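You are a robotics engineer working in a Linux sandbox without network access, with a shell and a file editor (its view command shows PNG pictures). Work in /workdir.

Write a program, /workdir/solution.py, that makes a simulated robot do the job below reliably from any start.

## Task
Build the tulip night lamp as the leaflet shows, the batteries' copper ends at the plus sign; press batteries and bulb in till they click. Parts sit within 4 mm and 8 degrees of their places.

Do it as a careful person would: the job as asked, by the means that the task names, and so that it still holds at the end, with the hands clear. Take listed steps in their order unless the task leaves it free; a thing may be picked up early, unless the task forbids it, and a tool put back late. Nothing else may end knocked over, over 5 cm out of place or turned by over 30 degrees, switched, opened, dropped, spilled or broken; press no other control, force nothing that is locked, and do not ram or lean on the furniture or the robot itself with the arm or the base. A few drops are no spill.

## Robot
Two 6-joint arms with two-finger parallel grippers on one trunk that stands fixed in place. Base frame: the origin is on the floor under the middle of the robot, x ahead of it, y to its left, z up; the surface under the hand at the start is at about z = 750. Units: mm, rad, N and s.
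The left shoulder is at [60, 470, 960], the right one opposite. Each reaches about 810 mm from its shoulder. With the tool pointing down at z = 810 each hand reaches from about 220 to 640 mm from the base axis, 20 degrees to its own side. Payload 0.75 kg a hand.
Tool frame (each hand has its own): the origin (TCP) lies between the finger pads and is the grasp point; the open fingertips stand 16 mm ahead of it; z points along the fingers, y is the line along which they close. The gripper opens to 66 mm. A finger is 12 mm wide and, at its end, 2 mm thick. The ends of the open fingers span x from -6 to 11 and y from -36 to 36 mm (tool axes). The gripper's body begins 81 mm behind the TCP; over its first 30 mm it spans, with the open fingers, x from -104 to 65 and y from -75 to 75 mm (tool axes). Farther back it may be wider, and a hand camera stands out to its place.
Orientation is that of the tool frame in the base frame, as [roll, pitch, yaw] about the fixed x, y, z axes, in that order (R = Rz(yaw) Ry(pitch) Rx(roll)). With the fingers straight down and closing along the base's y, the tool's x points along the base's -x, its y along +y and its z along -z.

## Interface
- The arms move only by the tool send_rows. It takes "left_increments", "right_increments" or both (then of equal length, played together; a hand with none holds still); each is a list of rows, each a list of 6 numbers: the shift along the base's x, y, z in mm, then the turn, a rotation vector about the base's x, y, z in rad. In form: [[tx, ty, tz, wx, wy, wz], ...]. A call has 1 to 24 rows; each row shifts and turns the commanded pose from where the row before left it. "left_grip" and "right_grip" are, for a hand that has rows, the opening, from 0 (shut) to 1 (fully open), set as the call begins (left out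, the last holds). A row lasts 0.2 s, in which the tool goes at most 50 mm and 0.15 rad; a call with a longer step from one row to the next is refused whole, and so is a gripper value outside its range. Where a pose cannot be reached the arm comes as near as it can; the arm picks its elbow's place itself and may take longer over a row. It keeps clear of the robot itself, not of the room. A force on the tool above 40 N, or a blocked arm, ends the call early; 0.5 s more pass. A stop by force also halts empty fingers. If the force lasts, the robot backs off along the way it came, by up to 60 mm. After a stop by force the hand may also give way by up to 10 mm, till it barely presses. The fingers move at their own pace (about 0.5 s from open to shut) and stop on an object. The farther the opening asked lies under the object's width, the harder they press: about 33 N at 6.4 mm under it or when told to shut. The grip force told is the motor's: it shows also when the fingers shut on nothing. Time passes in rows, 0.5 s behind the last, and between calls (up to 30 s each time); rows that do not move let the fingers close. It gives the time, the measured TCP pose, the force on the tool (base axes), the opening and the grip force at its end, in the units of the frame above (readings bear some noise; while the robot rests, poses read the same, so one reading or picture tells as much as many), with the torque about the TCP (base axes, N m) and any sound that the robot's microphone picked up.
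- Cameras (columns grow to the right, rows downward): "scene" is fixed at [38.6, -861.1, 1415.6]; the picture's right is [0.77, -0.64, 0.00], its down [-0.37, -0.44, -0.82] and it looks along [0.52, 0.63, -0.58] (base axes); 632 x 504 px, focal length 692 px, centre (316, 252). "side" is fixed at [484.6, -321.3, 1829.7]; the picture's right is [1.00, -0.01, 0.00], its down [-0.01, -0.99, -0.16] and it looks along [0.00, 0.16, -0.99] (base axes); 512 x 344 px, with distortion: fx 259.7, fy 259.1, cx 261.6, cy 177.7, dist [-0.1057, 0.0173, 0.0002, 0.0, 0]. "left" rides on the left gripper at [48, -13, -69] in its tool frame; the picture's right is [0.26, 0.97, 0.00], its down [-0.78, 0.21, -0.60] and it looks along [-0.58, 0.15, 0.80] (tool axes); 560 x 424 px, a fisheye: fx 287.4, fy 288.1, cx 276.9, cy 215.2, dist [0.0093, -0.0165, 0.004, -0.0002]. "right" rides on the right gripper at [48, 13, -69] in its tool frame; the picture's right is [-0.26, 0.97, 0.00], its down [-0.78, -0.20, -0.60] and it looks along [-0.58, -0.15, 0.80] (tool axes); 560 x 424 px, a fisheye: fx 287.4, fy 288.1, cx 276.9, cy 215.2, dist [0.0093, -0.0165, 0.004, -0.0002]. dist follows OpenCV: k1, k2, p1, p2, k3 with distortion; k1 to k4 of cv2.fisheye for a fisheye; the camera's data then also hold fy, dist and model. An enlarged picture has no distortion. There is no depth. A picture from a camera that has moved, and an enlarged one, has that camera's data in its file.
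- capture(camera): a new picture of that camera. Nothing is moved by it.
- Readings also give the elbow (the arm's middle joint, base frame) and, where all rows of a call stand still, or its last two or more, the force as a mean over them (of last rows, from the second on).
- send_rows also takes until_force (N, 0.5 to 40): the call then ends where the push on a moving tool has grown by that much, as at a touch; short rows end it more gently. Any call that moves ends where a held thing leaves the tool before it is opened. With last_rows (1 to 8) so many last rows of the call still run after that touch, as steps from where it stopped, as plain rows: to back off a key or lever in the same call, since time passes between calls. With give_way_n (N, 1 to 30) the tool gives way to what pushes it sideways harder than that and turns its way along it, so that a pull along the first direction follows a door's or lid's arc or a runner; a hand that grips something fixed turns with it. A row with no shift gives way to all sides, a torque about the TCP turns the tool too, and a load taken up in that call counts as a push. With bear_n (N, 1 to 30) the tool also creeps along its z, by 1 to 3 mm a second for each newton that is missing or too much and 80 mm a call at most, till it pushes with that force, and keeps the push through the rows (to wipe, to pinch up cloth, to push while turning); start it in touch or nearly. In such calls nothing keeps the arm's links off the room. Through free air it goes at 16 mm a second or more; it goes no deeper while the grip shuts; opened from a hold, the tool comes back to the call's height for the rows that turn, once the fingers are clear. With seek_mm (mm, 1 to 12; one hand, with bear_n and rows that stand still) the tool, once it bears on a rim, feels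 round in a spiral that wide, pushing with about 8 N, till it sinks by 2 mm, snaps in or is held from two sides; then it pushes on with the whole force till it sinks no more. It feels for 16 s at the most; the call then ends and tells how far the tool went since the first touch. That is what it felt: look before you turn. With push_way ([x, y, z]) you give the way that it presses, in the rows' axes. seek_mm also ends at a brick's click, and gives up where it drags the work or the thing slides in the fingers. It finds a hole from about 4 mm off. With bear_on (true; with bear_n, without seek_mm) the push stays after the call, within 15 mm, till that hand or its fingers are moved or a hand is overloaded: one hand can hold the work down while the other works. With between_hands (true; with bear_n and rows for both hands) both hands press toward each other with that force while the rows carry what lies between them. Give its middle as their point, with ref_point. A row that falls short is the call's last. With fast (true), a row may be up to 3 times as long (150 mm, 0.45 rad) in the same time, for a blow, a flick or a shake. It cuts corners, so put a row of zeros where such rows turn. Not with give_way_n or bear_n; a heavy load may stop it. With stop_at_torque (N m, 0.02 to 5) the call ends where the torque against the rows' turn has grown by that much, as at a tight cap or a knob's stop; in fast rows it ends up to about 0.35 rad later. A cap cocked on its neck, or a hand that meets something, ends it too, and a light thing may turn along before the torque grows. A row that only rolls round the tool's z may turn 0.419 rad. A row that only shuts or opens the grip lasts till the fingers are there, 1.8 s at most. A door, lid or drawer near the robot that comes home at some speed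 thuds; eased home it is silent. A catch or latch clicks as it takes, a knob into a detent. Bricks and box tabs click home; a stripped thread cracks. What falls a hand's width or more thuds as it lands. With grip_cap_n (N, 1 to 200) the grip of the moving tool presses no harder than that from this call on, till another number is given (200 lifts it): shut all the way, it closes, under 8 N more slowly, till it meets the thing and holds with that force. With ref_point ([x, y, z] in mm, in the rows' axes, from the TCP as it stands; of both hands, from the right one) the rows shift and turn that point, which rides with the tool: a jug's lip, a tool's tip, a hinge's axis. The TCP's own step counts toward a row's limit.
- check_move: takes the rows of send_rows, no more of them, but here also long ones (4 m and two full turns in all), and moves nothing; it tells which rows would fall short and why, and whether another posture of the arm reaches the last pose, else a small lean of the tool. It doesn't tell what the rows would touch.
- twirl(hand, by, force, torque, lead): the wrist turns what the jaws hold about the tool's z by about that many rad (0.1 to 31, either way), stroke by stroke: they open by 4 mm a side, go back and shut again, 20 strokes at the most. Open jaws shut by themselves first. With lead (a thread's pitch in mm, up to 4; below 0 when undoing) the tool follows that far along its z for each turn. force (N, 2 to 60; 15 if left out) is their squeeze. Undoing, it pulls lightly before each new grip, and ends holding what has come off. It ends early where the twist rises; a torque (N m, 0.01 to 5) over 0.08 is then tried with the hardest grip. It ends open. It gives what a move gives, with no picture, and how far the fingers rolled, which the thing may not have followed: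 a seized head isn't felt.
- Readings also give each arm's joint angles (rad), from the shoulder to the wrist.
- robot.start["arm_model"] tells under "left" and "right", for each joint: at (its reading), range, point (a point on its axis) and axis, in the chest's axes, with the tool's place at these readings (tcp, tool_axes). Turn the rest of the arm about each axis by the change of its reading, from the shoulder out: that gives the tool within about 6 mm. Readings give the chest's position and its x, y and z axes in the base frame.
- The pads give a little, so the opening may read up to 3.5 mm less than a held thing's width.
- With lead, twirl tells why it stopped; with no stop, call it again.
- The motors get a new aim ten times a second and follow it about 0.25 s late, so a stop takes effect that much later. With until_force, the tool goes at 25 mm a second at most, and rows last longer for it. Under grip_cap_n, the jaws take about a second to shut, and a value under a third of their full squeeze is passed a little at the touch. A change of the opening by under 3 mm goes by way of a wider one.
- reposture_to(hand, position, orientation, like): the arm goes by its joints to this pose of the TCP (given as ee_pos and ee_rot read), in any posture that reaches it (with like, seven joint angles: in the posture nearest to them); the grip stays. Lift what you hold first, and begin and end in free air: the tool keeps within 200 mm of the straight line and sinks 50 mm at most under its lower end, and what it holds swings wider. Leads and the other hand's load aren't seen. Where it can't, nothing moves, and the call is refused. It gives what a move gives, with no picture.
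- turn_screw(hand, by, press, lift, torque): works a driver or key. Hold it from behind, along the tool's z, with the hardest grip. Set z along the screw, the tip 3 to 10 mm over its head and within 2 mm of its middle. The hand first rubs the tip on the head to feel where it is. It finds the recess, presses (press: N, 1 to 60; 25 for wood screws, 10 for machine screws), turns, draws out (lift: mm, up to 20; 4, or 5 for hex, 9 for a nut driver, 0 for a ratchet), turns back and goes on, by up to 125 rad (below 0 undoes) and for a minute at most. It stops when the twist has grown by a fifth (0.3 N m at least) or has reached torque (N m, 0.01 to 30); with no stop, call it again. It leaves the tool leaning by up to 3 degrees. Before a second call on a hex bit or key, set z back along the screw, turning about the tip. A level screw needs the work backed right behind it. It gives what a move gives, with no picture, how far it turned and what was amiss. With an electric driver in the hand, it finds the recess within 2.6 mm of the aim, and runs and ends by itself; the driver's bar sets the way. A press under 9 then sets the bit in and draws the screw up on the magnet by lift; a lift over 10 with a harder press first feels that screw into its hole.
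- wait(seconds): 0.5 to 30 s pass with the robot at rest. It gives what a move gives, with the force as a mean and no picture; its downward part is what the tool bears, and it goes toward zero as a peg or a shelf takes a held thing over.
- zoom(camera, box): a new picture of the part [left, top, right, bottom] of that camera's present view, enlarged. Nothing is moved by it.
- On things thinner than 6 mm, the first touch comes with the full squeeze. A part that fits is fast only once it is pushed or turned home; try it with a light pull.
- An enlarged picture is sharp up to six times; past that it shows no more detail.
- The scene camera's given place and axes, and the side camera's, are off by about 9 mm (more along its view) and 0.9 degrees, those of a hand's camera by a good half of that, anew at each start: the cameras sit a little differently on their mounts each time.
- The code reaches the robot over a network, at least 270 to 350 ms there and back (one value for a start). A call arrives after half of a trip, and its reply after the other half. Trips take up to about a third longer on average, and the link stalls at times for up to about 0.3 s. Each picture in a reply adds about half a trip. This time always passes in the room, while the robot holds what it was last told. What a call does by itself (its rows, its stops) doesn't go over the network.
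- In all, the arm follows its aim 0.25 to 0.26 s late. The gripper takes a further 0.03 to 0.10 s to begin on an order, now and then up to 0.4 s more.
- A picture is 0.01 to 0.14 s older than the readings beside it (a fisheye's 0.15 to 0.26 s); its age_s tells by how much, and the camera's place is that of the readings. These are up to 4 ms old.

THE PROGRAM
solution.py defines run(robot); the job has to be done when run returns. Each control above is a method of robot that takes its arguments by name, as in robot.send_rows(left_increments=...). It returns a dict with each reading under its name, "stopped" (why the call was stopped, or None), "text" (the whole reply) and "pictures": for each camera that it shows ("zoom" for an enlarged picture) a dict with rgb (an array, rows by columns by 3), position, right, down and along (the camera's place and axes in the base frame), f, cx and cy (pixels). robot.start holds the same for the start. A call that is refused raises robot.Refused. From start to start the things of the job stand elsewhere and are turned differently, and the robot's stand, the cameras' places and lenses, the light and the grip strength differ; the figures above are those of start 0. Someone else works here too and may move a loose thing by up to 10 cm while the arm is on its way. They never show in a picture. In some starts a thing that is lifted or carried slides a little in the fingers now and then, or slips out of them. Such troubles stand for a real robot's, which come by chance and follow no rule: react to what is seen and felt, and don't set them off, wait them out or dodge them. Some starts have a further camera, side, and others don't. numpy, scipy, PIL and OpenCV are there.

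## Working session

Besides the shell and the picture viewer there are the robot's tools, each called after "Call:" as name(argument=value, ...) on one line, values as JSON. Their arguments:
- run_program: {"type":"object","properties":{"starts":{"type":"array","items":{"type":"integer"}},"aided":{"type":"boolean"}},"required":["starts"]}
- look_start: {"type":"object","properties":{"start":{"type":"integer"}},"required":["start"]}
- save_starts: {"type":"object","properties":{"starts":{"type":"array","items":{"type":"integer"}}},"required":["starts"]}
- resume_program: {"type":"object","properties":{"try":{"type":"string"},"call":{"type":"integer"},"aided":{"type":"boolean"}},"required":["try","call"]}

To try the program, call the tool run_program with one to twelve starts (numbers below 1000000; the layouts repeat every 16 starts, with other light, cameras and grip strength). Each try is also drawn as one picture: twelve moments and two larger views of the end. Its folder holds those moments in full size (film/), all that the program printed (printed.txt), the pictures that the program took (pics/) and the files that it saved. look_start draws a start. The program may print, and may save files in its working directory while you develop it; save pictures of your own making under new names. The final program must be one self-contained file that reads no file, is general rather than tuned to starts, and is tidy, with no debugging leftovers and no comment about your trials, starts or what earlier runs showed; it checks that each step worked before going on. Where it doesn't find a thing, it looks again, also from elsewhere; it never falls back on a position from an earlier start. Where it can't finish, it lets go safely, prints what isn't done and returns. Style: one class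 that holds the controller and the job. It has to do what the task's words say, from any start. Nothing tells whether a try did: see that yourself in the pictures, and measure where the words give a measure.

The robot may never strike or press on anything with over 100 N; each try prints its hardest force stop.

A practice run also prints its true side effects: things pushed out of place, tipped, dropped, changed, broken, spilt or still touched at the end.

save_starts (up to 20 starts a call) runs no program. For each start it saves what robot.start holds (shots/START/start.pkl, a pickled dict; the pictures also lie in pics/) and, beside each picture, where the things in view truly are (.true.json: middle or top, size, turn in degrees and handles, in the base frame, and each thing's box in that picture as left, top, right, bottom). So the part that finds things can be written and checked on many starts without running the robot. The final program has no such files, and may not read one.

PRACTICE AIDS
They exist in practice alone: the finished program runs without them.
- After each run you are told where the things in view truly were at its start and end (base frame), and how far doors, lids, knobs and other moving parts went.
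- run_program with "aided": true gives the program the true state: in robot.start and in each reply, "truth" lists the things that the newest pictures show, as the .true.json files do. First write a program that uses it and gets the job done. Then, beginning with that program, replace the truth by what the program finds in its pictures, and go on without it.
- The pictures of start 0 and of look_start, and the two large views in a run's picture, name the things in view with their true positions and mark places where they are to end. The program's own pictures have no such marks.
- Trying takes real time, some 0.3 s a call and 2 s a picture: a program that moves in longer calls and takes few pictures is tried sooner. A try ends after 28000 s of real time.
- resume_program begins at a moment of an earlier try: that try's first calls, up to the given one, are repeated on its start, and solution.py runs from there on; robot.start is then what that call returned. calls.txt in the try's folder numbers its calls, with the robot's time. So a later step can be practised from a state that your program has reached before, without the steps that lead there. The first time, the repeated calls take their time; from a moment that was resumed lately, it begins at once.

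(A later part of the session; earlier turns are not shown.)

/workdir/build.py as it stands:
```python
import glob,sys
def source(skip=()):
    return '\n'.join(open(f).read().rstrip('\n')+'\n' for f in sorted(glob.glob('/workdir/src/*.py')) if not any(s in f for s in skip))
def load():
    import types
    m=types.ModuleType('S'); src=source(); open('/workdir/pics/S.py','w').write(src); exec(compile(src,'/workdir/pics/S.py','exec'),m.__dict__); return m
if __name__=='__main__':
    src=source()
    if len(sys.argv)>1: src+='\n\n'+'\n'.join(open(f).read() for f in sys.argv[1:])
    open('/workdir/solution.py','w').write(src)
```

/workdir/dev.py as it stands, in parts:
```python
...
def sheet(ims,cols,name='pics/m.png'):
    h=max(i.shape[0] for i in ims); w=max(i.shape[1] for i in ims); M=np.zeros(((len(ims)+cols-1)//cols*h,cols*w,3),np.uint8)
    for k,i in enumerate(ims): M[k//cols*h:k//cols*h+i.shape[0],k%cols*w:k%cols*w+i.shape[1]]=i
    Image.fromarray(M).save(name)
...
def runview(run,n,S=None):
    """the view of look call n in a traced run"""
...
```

```bash
cd /workdir && for s in 26 19 21; do echo "######## $s"; grep -E '####|pinch|RESULT|grip|  ! |seated|sunk|lost|plan|picked|placed' runs/022_start$s/log.txt | cut -c1-210 | sed 's/(right hand): the held thing//; s/the commanded pose is now the//'; done; cat pics/b?.log
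```

```text
######## 26
[81 225s] #### width 27 left 0.01805609229577905 lean 0
[90 248s]   ! left stopped in row 3 (left hand): the held thing left the tool;   None F [-1.6  2.   0.5]
[93 251s] pinch 1.1 True -0.18191151229450497 gap,force (25.9, 0.5) after 25.9 1.5 ([374.0, 139.0, 776.0], 67.0, 1, [44.0, 35.0, 15.0]) tool [369.4 143.2 790.8]
[108 275s] pinch 1.8 True -1.187533513049516 gap,force (25.8, 0.1) after 25.8 0.1 ([380.0, 136.0, 760.0], 64.0, 11, [44.0, 35.0, 15.0]) tool [370.  142.2 792.8]
[124 300s] pinch 2.5 True 0.3995446921890107 gap,force (24.7, 0.1) after 24.7 0.1 ([382.0, 135.0, 760.0], 59.0, 12, [44.0, 35.0, 15.0]) tool [368.7 143.8 791.3]
[140 325s] pinch 3.5 True -0.5487636453458435 gap,force (23.8, 0.1) after 23.8 0.0 ([383.0, 133.0, 760.0], 61.0, 9, [44.0, 35.0, 15.0]) tool [367.8 143.1 790.8]
[156 350s] pinch 5 True -1.537504946296508 gap,force (21.6, 0.0) after 21.6 0.0 ([384.0, 133.0, 759.0], 58.0, 8, [44.0, 35.0, 15.0]) tool [367.7 144.  791.8]
[167 375s] #### width 37 left 0.22644941077384695 lean 0
[176 391s] pinch 1.1 True -2.323721421267919 gap,force (35.8, 0.1) after 35.8 0.5 ([385.0, 131.0, 782.0], 62.0, 10, [44.0, 35.0, 15.0]) tool [386.3 136.2 793.4]
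[190 415s]   ! left stopped in row 4 (left hand): the held thing left the tool;   None F [-1.7  2.2 -0.8]
[193 418s] pinch 1.8 True -0.5616146054250066 gap,force (35.2, 1.4) after 35.2 1.3 ([381.0, 132.0, 782.0], 65.0, 17, [44.0, 35.0, 15.0]) tool [382.9 137.8 790.4]
[210 447s] pinch 2.5 True -1.2499413456000639 gap,force (34.5, 0.3) after 34.5 0.3 ([382.0, 126.0, 785.0], 70.0, 19, [44.0, 35.0, 15.0]) tool [386.9 135.1 793.3]
[225 471s] pinch 3.5 True -0.20997650702031478 gap,force (33.1, 0.0) after 33.1 0.0 ([377.0, 126.0, 760.0], 75.0, 10, [44.0, 35.0, 15.0]) tool [386.4 137.7 793.6]
[240 495s] pinch 5 True -0.31939303480044146 gap,force (32.1, 0.1) after 32.1 0.1 ([376.0, 124.0, 760.0], 85.0, 11, [44.0, 35.0, 15.0]) tool [386.1 136.6 793.5]
[250 516s] #### knob 2.0
[259 540s] plan ring [368.2 126.7 751.4] left cost 13.9 via [416.1   2.5 758. ] lean 15 gap 39
[269 565s]   ! left stopped in row 2 (left hand): the held thing left the tool;   None F [-0.3  1.1 -0.5]
[270 567s] picked True
[270 567s] grip 25.6 0.1
[294 624s] placed False
[302 644s] plan ring [373.9 129.9 754.2] left cost 11.6 via [416.1   2.5 758. ] lean 15 gap 33
[309 658s]   ! left stopped in row 5 (left hand): the held thing left the tool;   None F [-0.9  0.7 -0.7]
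[310 660s] picked True
[310 660s] grip 25.0 1.2
[322 679s] sunk 0.62
[324 681s] seated True 5.17 1.63 False
[326 688s] placed True
[331 701s] plan ring [423.6  -2.5 760. ] right cost 6.7 final lean 15 gap 39
[349 745s] picked True
[349 745s] grip 25.5 1.0
[371 790s] sunk -1.11
[373 791s] seated True 0.78 1.04 False
[375 798s] placed True
[376 798s] RESULT 2.0 True (0.9490915279281127, 1.5548480360518564) ([594.0, -574.0, 905.0], 57.0, 7, [44.0, 35.0, 15.0])
[376 798s] #### knob 2.8
[380 809s] plan ring [ 591.9 -566.7  900.5] right cost 0.0 final lean 15 gap 39
[389 830s] picked True
[389 830s] grip 24.6 1.6
[403 854s]   ! right stopped in row 1  left the tool;  None F [-1.3 -1.7  2.5]
[403 854s] lost ring [ 432.8 -178.3  750.5]
######## 19
[75 218s] #### width 27 right 0.763284256138244 lean 30
[86 242s] pinch 1.1 True 0.10763795482228034 gap,force (25.7, 1.1) after 25.9 0.2 ([499.0, -26.0, 770.0], 178.0, 1, [44.0, 35.0, 15.0]) tool [499.3 -35.9 783.4]
[101 268s]   ! right stopped in row 6  left the tool;  None F [ 2.   1.6 -0.6]
[104 271s] pinch 1.8 True -0.9183787321919681 gap,force (25.4, 0.6) after 25.4 0.9 ([501.0, -24.0, 772.0], 179.0, 1, [44.0, 35.0, 15.0]) tool [501.7 -33.6 784.8]
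[118 295s]   ! right stopped in row 4  left the tool;  None F [2.8 2.7 0.5]
[121 299s] pinch 2.5 True -0.4596662531663469 gap,force (27.0, 0.1) after 24.7 0.0 ([503.0, -16.0, 757.0], 176.0, 0, [44.0, 35.0, 15.0]) tool [501.  -31.9 786.5]
[138 327s] pinch 3.5 True -0.9219678915623035 gap,force (23.4, 0.4) after 23.6 0.0 ([498.0, -21.0, 757.0], 176.0, 0, [44.0, 35.0, 15.0]) tool [498.7 -37.3 784.5]
[151 349s]   ! right stopped in row 5  left the tool;  None F [ 2.7  1.9 -0.4]
[154 353s] pinch 5 True -0.3148922303237214 gap,force (22.7, 3.6) after 23.1 3.0 ([501.0, -23.0, 774.0], -179.0, 0, [44.0, 35.0, 15.0]) tool [501.6 -33.4 787.1]
[165 377s] #### width 37 right 1.8022998324813901 lean 30
[175 397s] pinch 1.1 True -0.31440906515263123 gap,force (36.0, 0.0) after 36.0 0.1 ([505.0, -21.0, 757.0], -179.0, 0, [44.0, 35.0, 15.0]) tool [499.3 -19.3 782.2]
[194 427s] pinch 1.8 True 0.39933753480772793 gap,force (34.9, 0.1) after 34.7 0.0 ([503.0, -22.0, 758.0], -179.0, 2, [44.0, 35.0, 15.0]) tool [499.2 -19.2 784.1]
[212 454s] pinch 2.5 True -0.30690986997183245 gap,force (34.7, 0.1) after 34.8 0.2 ([503.0, -24.0, 770.0], -179.0, 1, [44.0, 35.0, 15.0]) tool [498.2 -21.9 783.6]
[229 481s] pinch 3.5 True 0.10630447368089335 gap,force (33.5, 1.0) after 33.5 1.0 ([504.0, -20.0, 774.0], -179.0, 1, [44.0, 35.0, 15.0]) tool [500.6 -17.8 787.8]
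[246 509s]   ! right stopped in row 3  left the tool;  None F [-1.  -1.3  2. ]
[249 513s] pinch 5 True -1.388978975458258 gap,force (34.0, 4.8) after 32.5 0.0 ([509.0, -24.0, 757.0], -177.0, 0, [44.0, 35.0, 15.0]) tool [500.8 -20.9 784.6]
[258 530s] #### knob 2.0
[263 544s] plan ring [511.2 -26.3 751.7] right cost 2.7 final lean 30 gap 39
[273 564s]   ! right stopped in row 6  left the tool;  None F [6.3 2.3 0.9]
[274 566s] picked True
[274 566s] grip 25.3 0.2
[291 602s] sunk -1.25
[293 604s] seated True 11.61 15.84 False
[306 634s]   ! right None thud F [3.4 0.1 6. ]
[307 635s] sunk 5.29
[309 637s] seated False 6.93 2.38 False
[324 676s] placed False
[325 676s] RESULT 2.0 False (5.684341886080802e-14, 0.00011459665254114654) ([540.0, -192.0, 757.0], -165.0, 0, [44.0, 35.0, 15.0])
[325 676s] #### knob 2.8
[333 702s] plan ring [ 542.5 -195.3  752.6] right cost 2.0 final lean -15 gap 39
[342 720s] picked True
[342 720s] grip 24.8 1.4
[356 747s] sunk 1.07
[358 748s] seated True 1.68 1.54 False
[360 755s] placed True
[361 755s] RESULT 2.8 True (5.601297779672169, 2.600280163872003) ([534.0, -322.0, 900.0], -165.0, 0, [44.0, 35.0, 15.0])
[361 755s] #### knob 1.5
[366 772s] plan ring [ 535.8 -325.   894.7] right cost 0.4 final lean -0 gap 39
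[377 798s]   ! right stopped in row 2  left the tool;  None F [1.  1.5 0.5]
[378 800s] picked True
[378 800s] grip 25.7 0.6
[391 823s] sunk -1.39
[393 824s] seated True 1.56 1.31 False
[395 831s] placed True
[396 831s] RESULT 1.5 True (5.289007264249915, 7.235377749937031) ([533.0, -321.0, 900.0], -172.0, 0, [44.0, 35.0, 15.0])
[396 831s] #### knob 3.6
[400 842s] plan ring [ 534.8 -324.1  894.7] right cost 0.4 final lean -0 gap 39
[411 867s] picked True
[411 867s] grip 24.4 2.5
[435 948s]   ! right None thud F [4.6 1.7 1.8]
[457 1014s]   ! right stopped in row 1  left the tool;  None F [-0.6 -1.8  0.4]
[457 1014s] lost ring [459.8 -69.3 750.7]
[459 1018s] placed False
[460 1018s] RESULT 3.6 False (5.684341886080802e-14, 0.00011459665254114654) ([459.0, -66.0, 757.0], -180.0, 0, [44.0, 35.0, 15.0])
######## 21
[76 220s] #### width 27 right 0.020076507845267516 lean 0
[83 236s]   ! right stopped in row 4  left the tool;  None F [0.6 0.9 0.5]
[86 239s] pinch 1.1 True -0.722668203065723 gap,force (25.8, 0.4) after 25.8 1.0 ([283.0, -294.0, 781.0], -31.0, 0, [44.0, 35.0, 15.0]) tool [ 287.5 -287.8  792.6]
[102 267s]   ! right stopped in row 4  left the tool;  None F [1.4 0.  1.1]
[105 270s] pinch 1.8 True -0.7865517724541178 gap,force (25.5, 1.2) after 25.5 1.3 ([286.0, -292.0, 780.0], -31.0, 0, [44.0, 35.0, 15.0]) tool [ 290.3 -286.4  792. ]
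[122 298s] pinch 2.5 True -0.2674798346648686 gap,force (24.7, 1.6) after 24.7 1.6 ([287.0, -290.0, 782.0], -31.0, 0, [44.0, 35.0, 15.0]) tool [ 291.  -284.7  794.7]
[138 324s]   ! right stopped in row 3  left the tool;  None F [1.3 0.2 0.9]
[141 329s] pinch 3.5 True -1.153130234702985 gap,force (23.9, 9.0) after 23.8 0.0 ([286.0, -289.0, 757.0], -32.0, 0, [44.0, 35.0, 15.0]) tool [ 290.1 -284.2  792.9]
[156 354s]   ! right stopped in row 3  left the tool;  None F [ 0.7 -0.4  0.7]
[159 358s] pinch 5 True -1.5584499939004672 gap,force (22.7, 4.1) after 22.7 3.8 ([284.0, -290.0, 780.0], -30.0, 0, [44.0, 35.0, 15.0]) tool [ 287.5 -285.7  792.3]
[172 384s] #### width 37 right 0.15310243589894323 lean 0
[183 406s] pinch 1.1 True -1.1043200718888784 gap,force (35.8, 0.0) after 35.8 0.0 ([286.0, -288.0, 757.0], -30.0, 0, [44.0, 35.0, 15.0]) tool [ 288.1 -289.6  792.9]
[200 433s] pinch 1.8 True -0.3050334378679054 gap,force (35.0, 0.2) after 35.0 0.2 ([286.0, -287.0, 757.0], -29.0, 0, [44.0, 35.0, 15.0]) tool [ 287.6 -290.7  793.2]
[217 464s] pinch 2.5 True 0.5438766393493779 gap,force (34.5, 0.4) after 34.5 1.1 ([287.0, -287.0, 782.0], -29.0, 0, [44.0, 35.0, 15.0]) tool [ 288.  -290.7  794.9]
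[234 492s] pinch 3.5 True 0.20610640720542506 gap,force (33.3, 0.7) after 33.3 1.2 ([288.0, -285.0, 781.0], -29.0, 0, [44.0, 35.0, 15.0]) tool [ 288.8 -288.5  794. ]
[249 516s]   ! right stopped in row 2  left the tool;  None F [2.6 1.1 0.4]
[252 519s] pinch 5 True -0.3152326401727805 gap,force (32.4, 0.9) after 32.4 1.1 ([289.0, -287.0, 780.0], -30.0, 0, [44.0, 35.0, 15.0]) tool [ 289.3 -290.   792.3]
[263 540s] #### knob 2.0
[267 552s] plan ring [ 294.  -281.4  751.2] right cost 0.2 final lean -0 gap 39
[275 567s]   ! right stopped in row 4  left the tool;  None F [0.8 1.  0.8]
[276 569s] picked True
[276 569s] grip 24.9 1.5
[289 595s] sunk -1.5
[290 595s] seated True 1.13 0.78 False
[292 602s] placed True
[293 602s] RESULT 2.0 True (0.5638039409197404, 1.080022010136702) ([467.0, -570.0, 906.0], -29.0, 8, [44.0, 35.0, 15.0])
[293 602s] #### knob 2.8
[297 614s] plan ring [ 464.1 -571.5  898.3] right cost 0.4 final lean -0 gap 39
[305 631s]   ! right stopped in row 4  left the tool;  None F [-0.9 -0.4 -0.1]
[306 633s] picked True
[306 633s] grip 23.6 0.0
[348 763s] placed False
[349 763s] RESULT 2.8 False (1.3923737144427707e-13, 0.00011459665254114654) ([470.0, -563.0, 906.0], -26.0, 7, [44.0, 35.0, 15.0])
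[349 763s] #### knob 1.5
[353 777s] plan ring [ 466.7 -564.1  898.2] right cost 0.4 final lean 15 gap 39
[361 798s]   ! right stopped in row 4  left the tool;  None F [0.1 0.5 1.2]
[362 800s] picked True
[362 800s] grip 25.1 0.5
[375 823s] sunk -0.29
[377 824s] seated True 0.72 2.31 False
[379 831s] placed True
[380 831s] RESULT 1.5 True (0.0, 0.00011459665254114654) ([471.0, -562.0, 906.0], -26.0, 7, [44.0, 35.0, 15.0])
[380 831s] #### knob 3.6
[384 842s] plan ring [ 468.8 -563.   898.2] right cost 0.5 final lean 15 gap 39
[392 862s] picked True
[392 862s] grip 23.9 3.9
    ok=s.place(ring,plan,dome if plan.final else None)
    s.loud=1; r=Base.place(s,*a); s.loud=0; s.say('placed',r); return r
021_start16 62
021_start17 41
021_start19 43
021_start20 47
021_start21 46
021_start22 46
021_start24 55
021_start25 42
021_start26 39
021_start29 53
021_start30 40
021_start31 58
```

```bash
cd /workdir && cat > _a.py <<'E'
from dev import *
ims=[]
for run,ns in (('022_start19',(86,104,121,138,154,175)),('022_start21',(86,105,122,141,159,183)),('022_start26',(93,108,176,193,210,225))):
    for n in ns:
        v=runview(run,n); ims.append(cv2.putText(cv2.resize(v.rgb,(300,300)),f'{run[-2:]} {n}',(4,14),0,.5,(255,255,0)))
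sheet(ims,6)
E
python3 _a.py; grep -E 'fit track ring' runs/022_start19/log.txt | head -12 | cut -c1-120;  grep -E 'fit track ring' runs/022_start26/log.txt | head -8 | cut -c1-120
```

```text
[75 218s] fit track ring 0.88 moved [-0.1  0.6  0.3  0.3  0.3  0.2] vs [1.9 2.3 3.3]
[78 228s] fit track ring 0.77 moved [ 0.2 -0.6 -0.1 -0.1 -0.  -0. ] vs [2.  1.8 3.1]
[93 253s] fit track ring 0.62 moved [-1.1  0.9  0.1  0.3 -0.   0.1] vs [1.9 0.6 3.3]
[111 282s] fit track ring 0.48 moved [ 2.2  0.7  1.  -0.   0.  -0. ] vs [ 0.1 -0.6  4.3]
[128 310s] fit track ring 0.31 moved [-1.4  0.8  2.6  0.5  0.8 -0.1] vs [ 0.6 -3.6  5.9]
[145 337s] fit track ring 0.27 moved [ 0.7 -0.5  0.  -0.1  0.1 -0.1] vs [7.6 0.1 3.3]
[165 377s] fit track ring 0.89 moved [ 0.6  0.8 -0.3  0.5  0.2  0.3] vs [1.9 2.7 3.1]
[168 385s] fit track ring 0.80 moved [-0.2 -0.6 -0.2  0.   0.   0.1] vs [1.7 2.1 2.9]
[182 407s] fit track ring 0.79 moved [-0.6 -1.   0.2 -0.   0.2  0. ] vs [1.1 2.2 3.1]
[201 437s] fit track ring 0.76 moved [-1.  -1.  -0.3 -0.1 -0.1  0. ] vs [1.1 2.1 2.9]
[219 465s] fit track ring 0.75 moved [ 2.9  3.1  0.4  0.2 -0.   0.1] vs [0.9 2.2 3.3]
[236 492s] fit track ring 0.19 moved [-0.5  1.3  0.6  0.1 -0.  -0.3] vs [-0.6 -0.5  3.9]
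[81 225s] fit track ring 0.77 moved [-0.5  0.4 -0.3  0.2  0.2  0. ] vs [-1.8  3.9 -0.1]
[85 238s] fit track ring 0.94 moved [ 1.8 -0.3  3.8  0.2  0.1 -0. ] vs [-0.   3.5  3.7]
[100 262s] fit track ring 0.33 moved [ 3.7 -2.  -0.3 -0.2 -0.1  0. ] vs [-1.3  2.6  0.4]
[116 287s] fit track ring 0.30 moved [ 4.5 -0.9 -1.7 -0.2 -0.1  0. ] vs [-1.6  3.6 -0.9]
[131 310s] fit track ring 0.23 moved [-0.7  0.3 -3.1 -0.1 -0.1  0. ] vs [-8.8  5.9 -2.3]
[147 335s] fit track ring 0.24 moved [-0.3  0.2 -2.6 -0.1 -0.1  0. ] vs [-9.4  7.8 -1.8]
[167 375s] fit track ring 0.86 moved [ 2.  -0.2 -1.6 -0.6 -0.7 -0.2] vs [2.4 3.8 2.1]
[169 379s] fit track ring 0.93 moved [-0.1 -0.4  0.7  0.1  0.1 -0.1] vs [2.4 3.4 2.9]
```

View /workdir/pics/m.png

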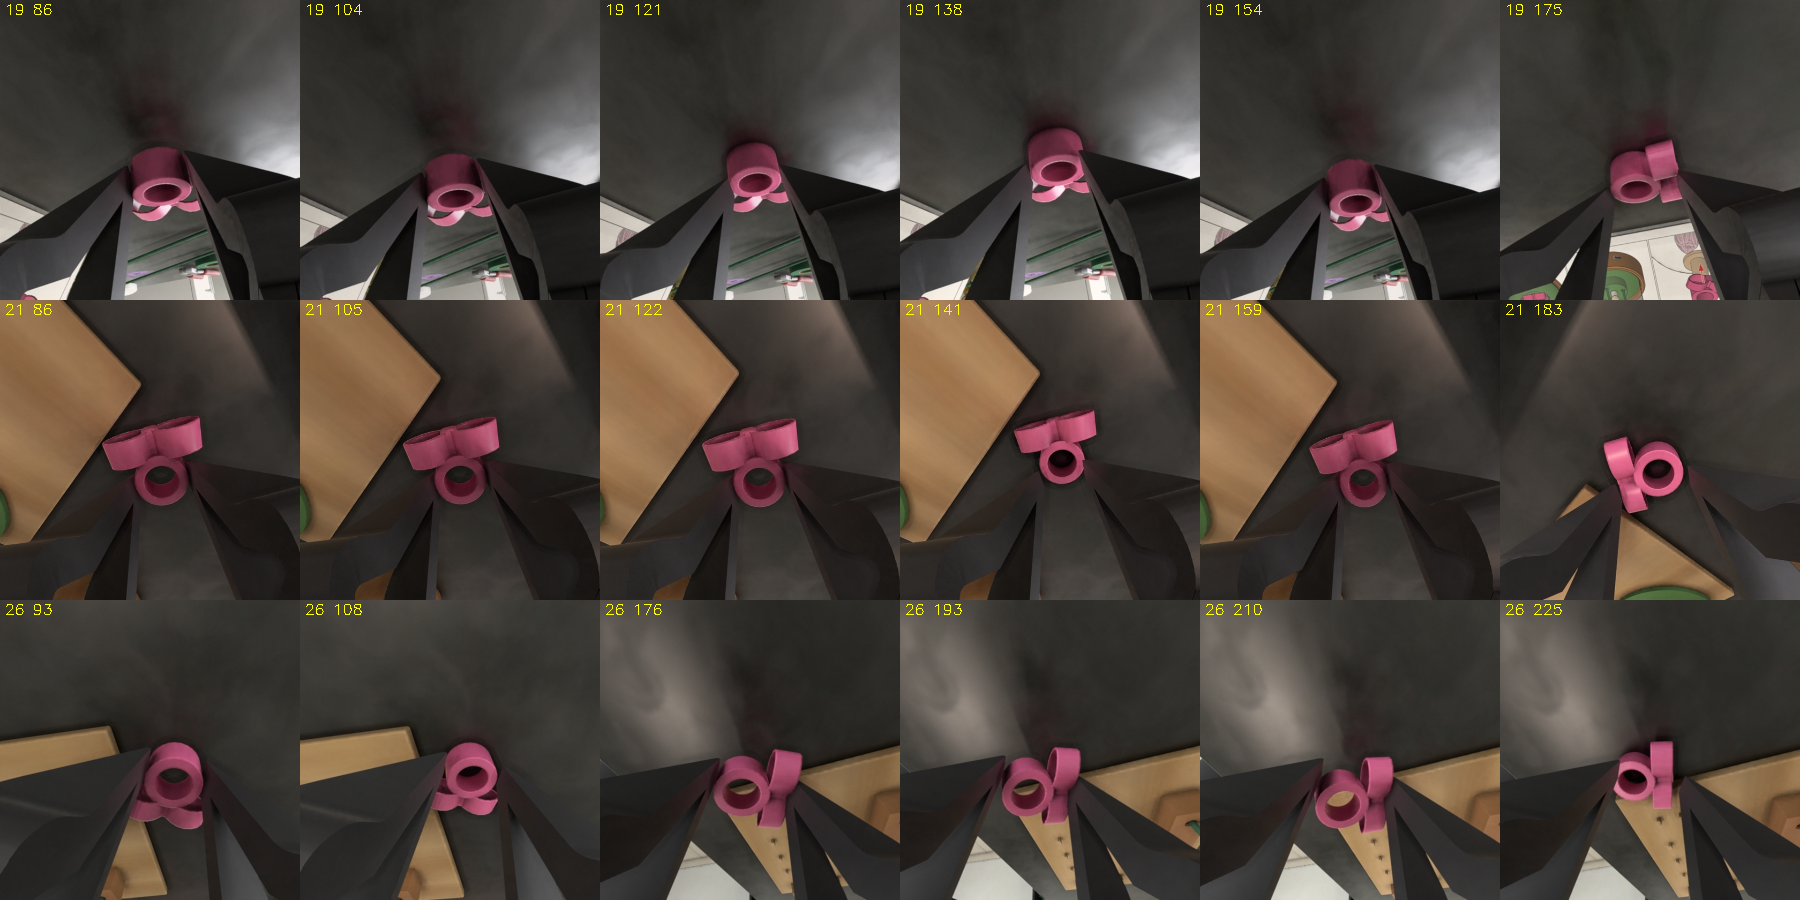

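```bash
cd /workdir; ls; wc -l src/*.py; cat src/a_base.py src/b_solid.py
```

```text
__pycache__
_a.py
_e.py
a1.py
a10.py
a11.py
a12.py
a13.py
a14.py
a15.py
a16.py
a17.py
a18.py
a19.py
a2.py
a20.py
a21.py
a22.py
a23.py
a3.py
a4.py
a5.py
a6.py
a7.py
a8.py
a9.py
b1.py
b10.py
b2.py
b3.py
b4.py
b5.py
b6.py
b7.py
b8.py
b9.py
bench.py
build.py
dev.py
e1.py
e2.py
e3.py
e4.py
e5.py
e6.py
ed.py
fit0.py
g1.py
g2.py
g3.py
g4.py
geo.py
kin.py
mont.py
moved.py
pics
ringtest.py
runs
scene.py
shots
solution.py
src
src_v0
start0
t1.py
tools_list.py
trace.py
vis0.py
x1.py
x2.py
  162 src/a_base.py
  134 src/b_solid.py
  137 src/c_parts.py
  272 src/d_vision.py
  147 src/e_reach.py
  776 src/f_job.py
    8 src/g_run.py
 1636 total
"""Builds the tulip night lamp: batteries, deck, bulb, tulips, dome and bow ring go onto the foot.

Each hand first calibrates its joints and camera on things of known shape. Every part is then found by
its colour, posed by fitting its outline, gripped, measured again in the hand and steered to its place.
Lengths are in mm, angles in rad, and poses are 4 x 4 matrices in the base frame.
"""
from functools import lru_cache
from itertools import product
from types import SimpleNamespace as Record

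import cv2
import numpy as np
from numpy.linalg import inv, norm
from scipy.linalg import block_diag
from scipy.optimize import least_squares
from scipy.spatial import ConvexHull
from scipy.spatial.transform import Rotation

# ---------------------------------------------------------------- poses

X, Y, Z = np.eye(3)
DOWN = np.diag([-1., 1., -1.])
TABLE = 750.


def unit(v):
    return v / (norm(v, axis=-1, keepdims=True) + 1e-12)


def rot(vector):
    return cv2.Rodrigues(np.asarray(vector, float))[0]


def rotvec(R):
    return Rotation.from_matrix(R).as_rotvec()


def pose(R=np.eye(3), p=(0, 0, 0)):
    T = np.eye(4)
    T[:3, :3], T[:3, 3] = R, p
    return T


def apply(T, points):
    return np.asarray(points, float) @ T[:3, :3].T + T[:3, 3]


def shifted(T, by):
    return T + pose(np.eye(3), by) - np.eye(4)


def swung(T, point, by):
    """The pose turned about a point by a rotation vector."""
    return pose(rot(by), point) @ shifted(T, -point)


def twist(x):
    """The pose of six numbers: a shift and a rotation vector."""
    return pose(rot(x[3:]), x[:3])


def untwist(T):
    return np.r_[T[:3, 3], rotvec(T[:3, :3])]


def step_between(A, B):
    """The shift and the turn, in the base's axes, that take one pose to the other."""
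    return np.r_[B[:3, 3] - A[:3, 3], rotvec(B[:3, :3] @ A[:3, :3].T)]


def between(A, B, share):
    step = step_between(A, B) * share
    return pose(rot(step[3:]) @ A[:3, :3], A[:3, 3] + step[:3])


def spin(by):
    return pose(rot(Z * by))


def spins(count, period=2 * np.pi):
    return [spin(period * k / count) for k in range(count)]


def frame(z, x=X):
    """The rotation with that z axis whose x axis is nearest to x."""
    z = unit(np.asarray(z, float))
    y = np.cross(z, x)
    y = unit(y if norm(y) > 1e-6 else np.cross(z, Y + Z / 2))
    return np.stack([np.cross(y, z), y, z], 1)


def angle(a, b):
    return np.arccos(np.clip(unit(a) @ unit(b), -1, 1))


def yaw_of(T):
    return np.arctan2(T[1, 0], T[0, 0])


def wrap(a, period=2 * np.pi):
    return (a + period / 2) % period - period / 2


# ---------------------------------------------------------------- the arms

SHOULDERS = {'right': np.array([60., -470., 960.]), 'left': np.array([60., 470., 960.])}
JOINT_SIGNS = {'right': np.ones(6), 'left': np.array([-1, 1, 1, -1, 1, -1])}
UPPER_ARM, FOREARM, HAND = np.array([59.55, 0., 300.]), 300., 199.7
FLANGE = np.array([[0., 0., 1.], [0., 1., 0.], [-1., 0., 0.]])
LOWEST = np.array([-1.9, -1.2, .3, -2.7, .2, -2.95])
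HIGHEST = np.array([1.9, 1.15, 2.85, 2.7, 2.1, 2.95])
STIFFNESS = np.array([150, 270, 220, 45, 135, 45]) * 1000.


def chain(shoulder, q):
    """The tool's pose at the joint angles q, with each joint's axis and a point on it."""
    waist = rot(Z * q[0])
    elbow = shoulder + waist @ rot(Y * q[1]) @ UPPER_ARM
    forearm = waist @ rot(Y * (q[1] + q[2] - np.pi / 2))
    wrist = elbow + forearm[:, 0] * FOREARM
    rolled = forearm @ rot(X * q[3])
    flange = rolled @ rot(Y * q[4]) @ rot(X * q[5])
    axes = np.array([Z, waist[:, 1], waist[:, 1], forearm[:, 0], rolled[:, 1], flange[:, 0]])
    points = np.array([shoulder, shoulder, elbow, wrist, wrist, wrist])
    return pose(flange @ FLANGE, wrist + flange[:, 0] * HAND), axes, points


def forward(shoulder, q):
    return chain(shoulder, q)[0]


def jacobian(shoulder, q, point=None):
    """How a point that rides with the tool, and the tool's axes, move with each joint."""
    T, axes, points = chain(shoulder, q)
    return np.vstack([np.cross(axes, (T[:3, 3] if point is None else point) - points).T, axes.T])


def inverse(shoulder, T):
    """The joint angles for a tool pose, or for many, elbow up; a pose out of reach gives a stretched arm."""
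    x, y, z = np.moveaxis(T[..., :3, 3] - HAND * T[..., :3, 2] - shoulder, -1, 0)
    upper = norm(UPPER_ARM)
    d = np.clip(np.sqrt(x * x + y * y + z * z), 30, upper + FOREARM - .01)
    rise = np.arctan2(z, np.hypot(x, y))
    at_shoulder = np.arccos((upper ** 2 + d * d - FOREARM ** 2) / (2 * upper * d))
    at_wrist = np.arccos((FOREARM ** 2 + d * d - upper ** 2) / (2 * FOREARM * d))
    q0 = np.arctan2(y, x)
    q1 = np.pi / 2 - rise - at_shoulder - np.arctan2(UPPER_ARM[0], UPPER_ARM[2])
    q2 = np.pi / 2 - q1 - rise + at_wrist
    forearm = Rotation.from_euler('ZY', np.stack([q0, at_wrist - rise], -1)).as_matrix()
    M = np.swapaxes(forearm, -1, -2) @ T[..., :3, :3] @ FLANGE.T
    return np.stack([q0, q1, q2, np.arctan2(M[..., 1, 0], -M[..., 2, 0]), np.arccos(np.clip(M[..., 0, 0], -1, 1)),
                     np.arctan2(M[..., 0, 1], M[..., 0, 2])], -1)


def joints_read(hand, reply):
    """The joint angles that best agree with both the coarse joint readings and the finer pose reading."""
    q = np.delete(reply[hand + '_joint angles'], 2) * JOINT_SIGNS[hand]
    told = pose(Rotation.from_euler('xyz', reply[hand + '_ee_rot']).as_matrix(), reply[hand + '_ee_pos'])
    weights = 1 / np.array([.12, .12, .12, .002, .002, .002])
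    system = np.vstack([jacobian(SHOULDERS[hand], q) * weights[:, None], np.eye(6) / .00053])
    miss = step_between(forward(SHOULDERS[hand], q), told)
    return q + np.linalg.lstsq(system, np.r_[miss * weights, np.zeros(6)], rcond=None)[0]

# ---------------------------------------------------------------- solids and their outlines

CELLS = 5


def piece(kind, outline, T, height=0., merges=False):
    """A polygon [(a, b, colour of the side that follows)], anticlockwise, turned or drawn along z."""
    corners = np.array([p[:2] for p in outline], float)
    low, high = corners.min(0) - 1, corners.max(0) + 1
    filled = np.zeros((((high - low) * CELLS).astype(int) + 1)[::-1], np.uint8)
    cv2.fillPoly(filled, [np.round((corners - low) * CELLS * 16).astype(np.int32)], 1, shift=4)
    if kind == 'lathe':
        centre, radius = Z * (low[1] + high[1]) / 2, np.hypot(high[0], (high[1] - low[1]) / 2)
        filled[:, :CELLS] = filled[:, CELLS:CELLS + 1] * (low[0] == -1)
    else:
        centre, radius = np.r_[low + high, height] / 2, norm(np.r_[high - low, height]) / 2
    outer, inner = (cv2.distanceTransform(image, cv2.DIST_L2, 5) for image in (1 - filled, filled))
    sides = np.roll(corners, -1, 0) - corners
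    return Record(kind=kind, corners=corners, colours=[p[2] for p in outline], T=T, back=inv(T), height=height,
                  merges=merges, grid=(outer - inner + filled) / CELLS, low=low, centre=apply(T, centre),
                  radius=radius, lengths=norm(sides, axis=1), along=unit(sides),
                  normals=unit(sides)[:, ::-1] * (1, -1))


def lathe(profile, T=np.eye(4), merges=False):
    return piece('lathe', profile, T, merges=merges)


def prism(outline, colour, height, T=np.eye(4), merges=True):
    return piece('prism', [(a, b, colour) for a, b in outline], T, height, merges)


def box(low, high, colour, merges=True):
    (x0, y0, z0), (x1, y1, z1) = np.minimum(low, high), np.maximum(low, high)
    return prism([(x0, y0), (x1, y0), (x1, y1), (x0, y1)], colour, z1 - z0, pose(p=Z * z0), merges)


def distance(part, points):
    """How far points lie outside a piece; inside it, the figure is negative."""
    x, y, z = np.moveaxis(apply(part.back, points), -1, 0)
    a, b = (np.hypot(x, y), z) if part.kind == 'lathe' else (x, y)
    a, b = (a - part.low[0]) * CELLS, (b - part.low[1]) * CELLS
    i, j = np.clip(a, 0, part.grid.shape[1] - 1), np.clip(b, 0, part.grid.shape[0] - 1)
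    d = part.grid[(j + .5).astype(int), (i + .5).astype(int)]
    beyond = np.hypot(a - i, b - j) / CELLS
    d = np.where(beyond > 0, np.hypot(d, beyond), d)
    if part.kind == 'lathe':
        return d
    over = abs(z - part.height / 2) - part.height / 2
    return np.where((d > 0) & (over > 0), np.hypot(d, over), np.maximum(d, over))


def pierced(part, points, rays, steps, among):
    """Which of the rays from the points enter a piece."""
    hit = among & (norm(np.cross(part.centre - points, rays), axis=1) < part.radius)
    hit[hit] = (distance(part, points[hit, None] + rays[hit, None] * steps[:, None]) < -.09).any(1)
    return hit


def spread(a, b, step):
    n = max(1, int(round(norm(b - a) / step)))
    return a + (b - a) * ((np.arange(n) + .5) / n)[:, None]


def turned(v, a):
    return np.stack([v[..., 0] * np.cos(a), v[..., 0] * np.sin(a), v[..., 1] + 0 * a], -1)


def lathe_edges(part, eye, step):
    """Yields points, tangents, outward directions and the inner colour of the edges facing the eye."""
    for i, (r, z) in enumerate(part.corners):
        before, after = part.colours[i - 1], part.colours[i]
        if r > 0 and (before or after):
            n = max(16, int(2 * np.pi * r / step))
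            a = np.arange(n) * 2 * np.pi / n
            points, tangents = turned(part.corners[i], a), turned(X[:2], a + np.pi / 2)
            rays = unit(eye - points)
            f0, f1 = ((turned(part.normals[k], a) * rays).sum(1) for k in (i - 1, i))
            convex = part.along[i - 1] @ part.normals[i] > 0
            crease = (f0 > .1) & (f1 > .1) & (before != after) & bool(before and after)
            for keep, way, colour in (((f0 > 0) & (f1 <= 0) & convex | crease, part.along[i - 1], before),
                                      ((f1 > 0) & (f0 <= 0) & convex, -part.along[i], after)):
                if colour:
                    yield points[keep], tangents[keep], turned(way, a)[keep], colour
        nr, nz = part.normals[i]
        cosine = (nr * r - nz * (eye[2] - z)) / (nr * np.hypot(eye[0], eye[1]) + 1e-9)
        if after and nr > .05 and abs(cosine) < 1:
            flat = spread(part.corners[i], part.corners[i] + part.along[i] * part.lengths[i], step)
            for side in (-1, 1):
                a = np.full(len(flat), np.arctan2(eye[1], eye[0]) + side * np.arccos(cosine))
                yield turned(flat, a), turned(part.along[i], a), turned(part.normals[i], a), after


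def prism_edges(part, eye, step):
    facing = ((eye[:2] - part.corners) * part.normals).sum(1) > 0
    caps = ((0., eye[2] < 0, -Z), (part.height, eye[2] > part.height, Z))
    for i, corner in enumerate(part.corners):
        a, along, out = np.r_[corner, 0], np.r_[part.along[i], 0], np.r_[part.normals[i], 0]
        lines = [(a + Z * z, a + Z * z + along * part.lengths[i], along, out if seen else normal)
                 for z, seen, normal in caps if seen != facing[i]]
        if facing[i] != facing[i - 1] and part.height > 1:
            lines.append((a, a + Z * part.height, Z, -along if facing[i] else np.r_[part.along[i - 1], 0]))
        for start, end, tangent, way in lines if part.colours[i] else ():
            points = spread(start, end, step)
            yield points, np.tile(tangent, (len(points), 1)), np.tile(way, (len(points), 1)), part.colours[i]


def opaque(shape):
    return [part for part in shape.pieces if 'glass' not in part.colours]


def outline(shape, eye, others=()):
    """The edges of a shape that can be seen from the eye, past the others [(shape, its pose)]."""
    found, eye = [], np.linalg.solve(shape.squash, eye)
    for part in shape.pieces:
        trace = lathe_edges if part.kind == 'lathe' else prism_edges
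        for points, tangents, ways, colour in trace(part, apply(part.back, eye), shape.step):
            R = part.T[:3, :3].T
            found.append((apply(part.T, points), tangents @ R, ways @ R, np.full(len(points), colour, 'U8'),
                          np.full(len(points), part.merges)))
    points, tangents, ways, colours, merges = (np.concatenate(column) for column in zip(*found))
    rays = unit(eye - points)
    ways = unit(np.cross(rays, tangents)) * np.sign((np.cross(rays, tangents) * ways).sum(1))[:, None]
    steps = np.geomspace(.8, 2 * shape.radius, 32)
    keep = np.ones(len(points), bool)
    for part in shape.pieces:
        keep &= ~pierced(part, points + .1 * ways, rays, steps, keep)
        if part.merges:
            keep &= ~pierced(part, points + .5 * ways, -rays, steps - .8, merges & (colours == part.colours[1]))
    for other, T in others:
        for part in opaque(other):
            keep &= ~pierced(part, apply(inv(T), points), rays @ T[:3, :3], np.geomspace(1.5, 160, 64), keep)
    return (*(vectors[keep] @ shape.squash for vectors in (points, tangents, ways)), colours[keep])
```

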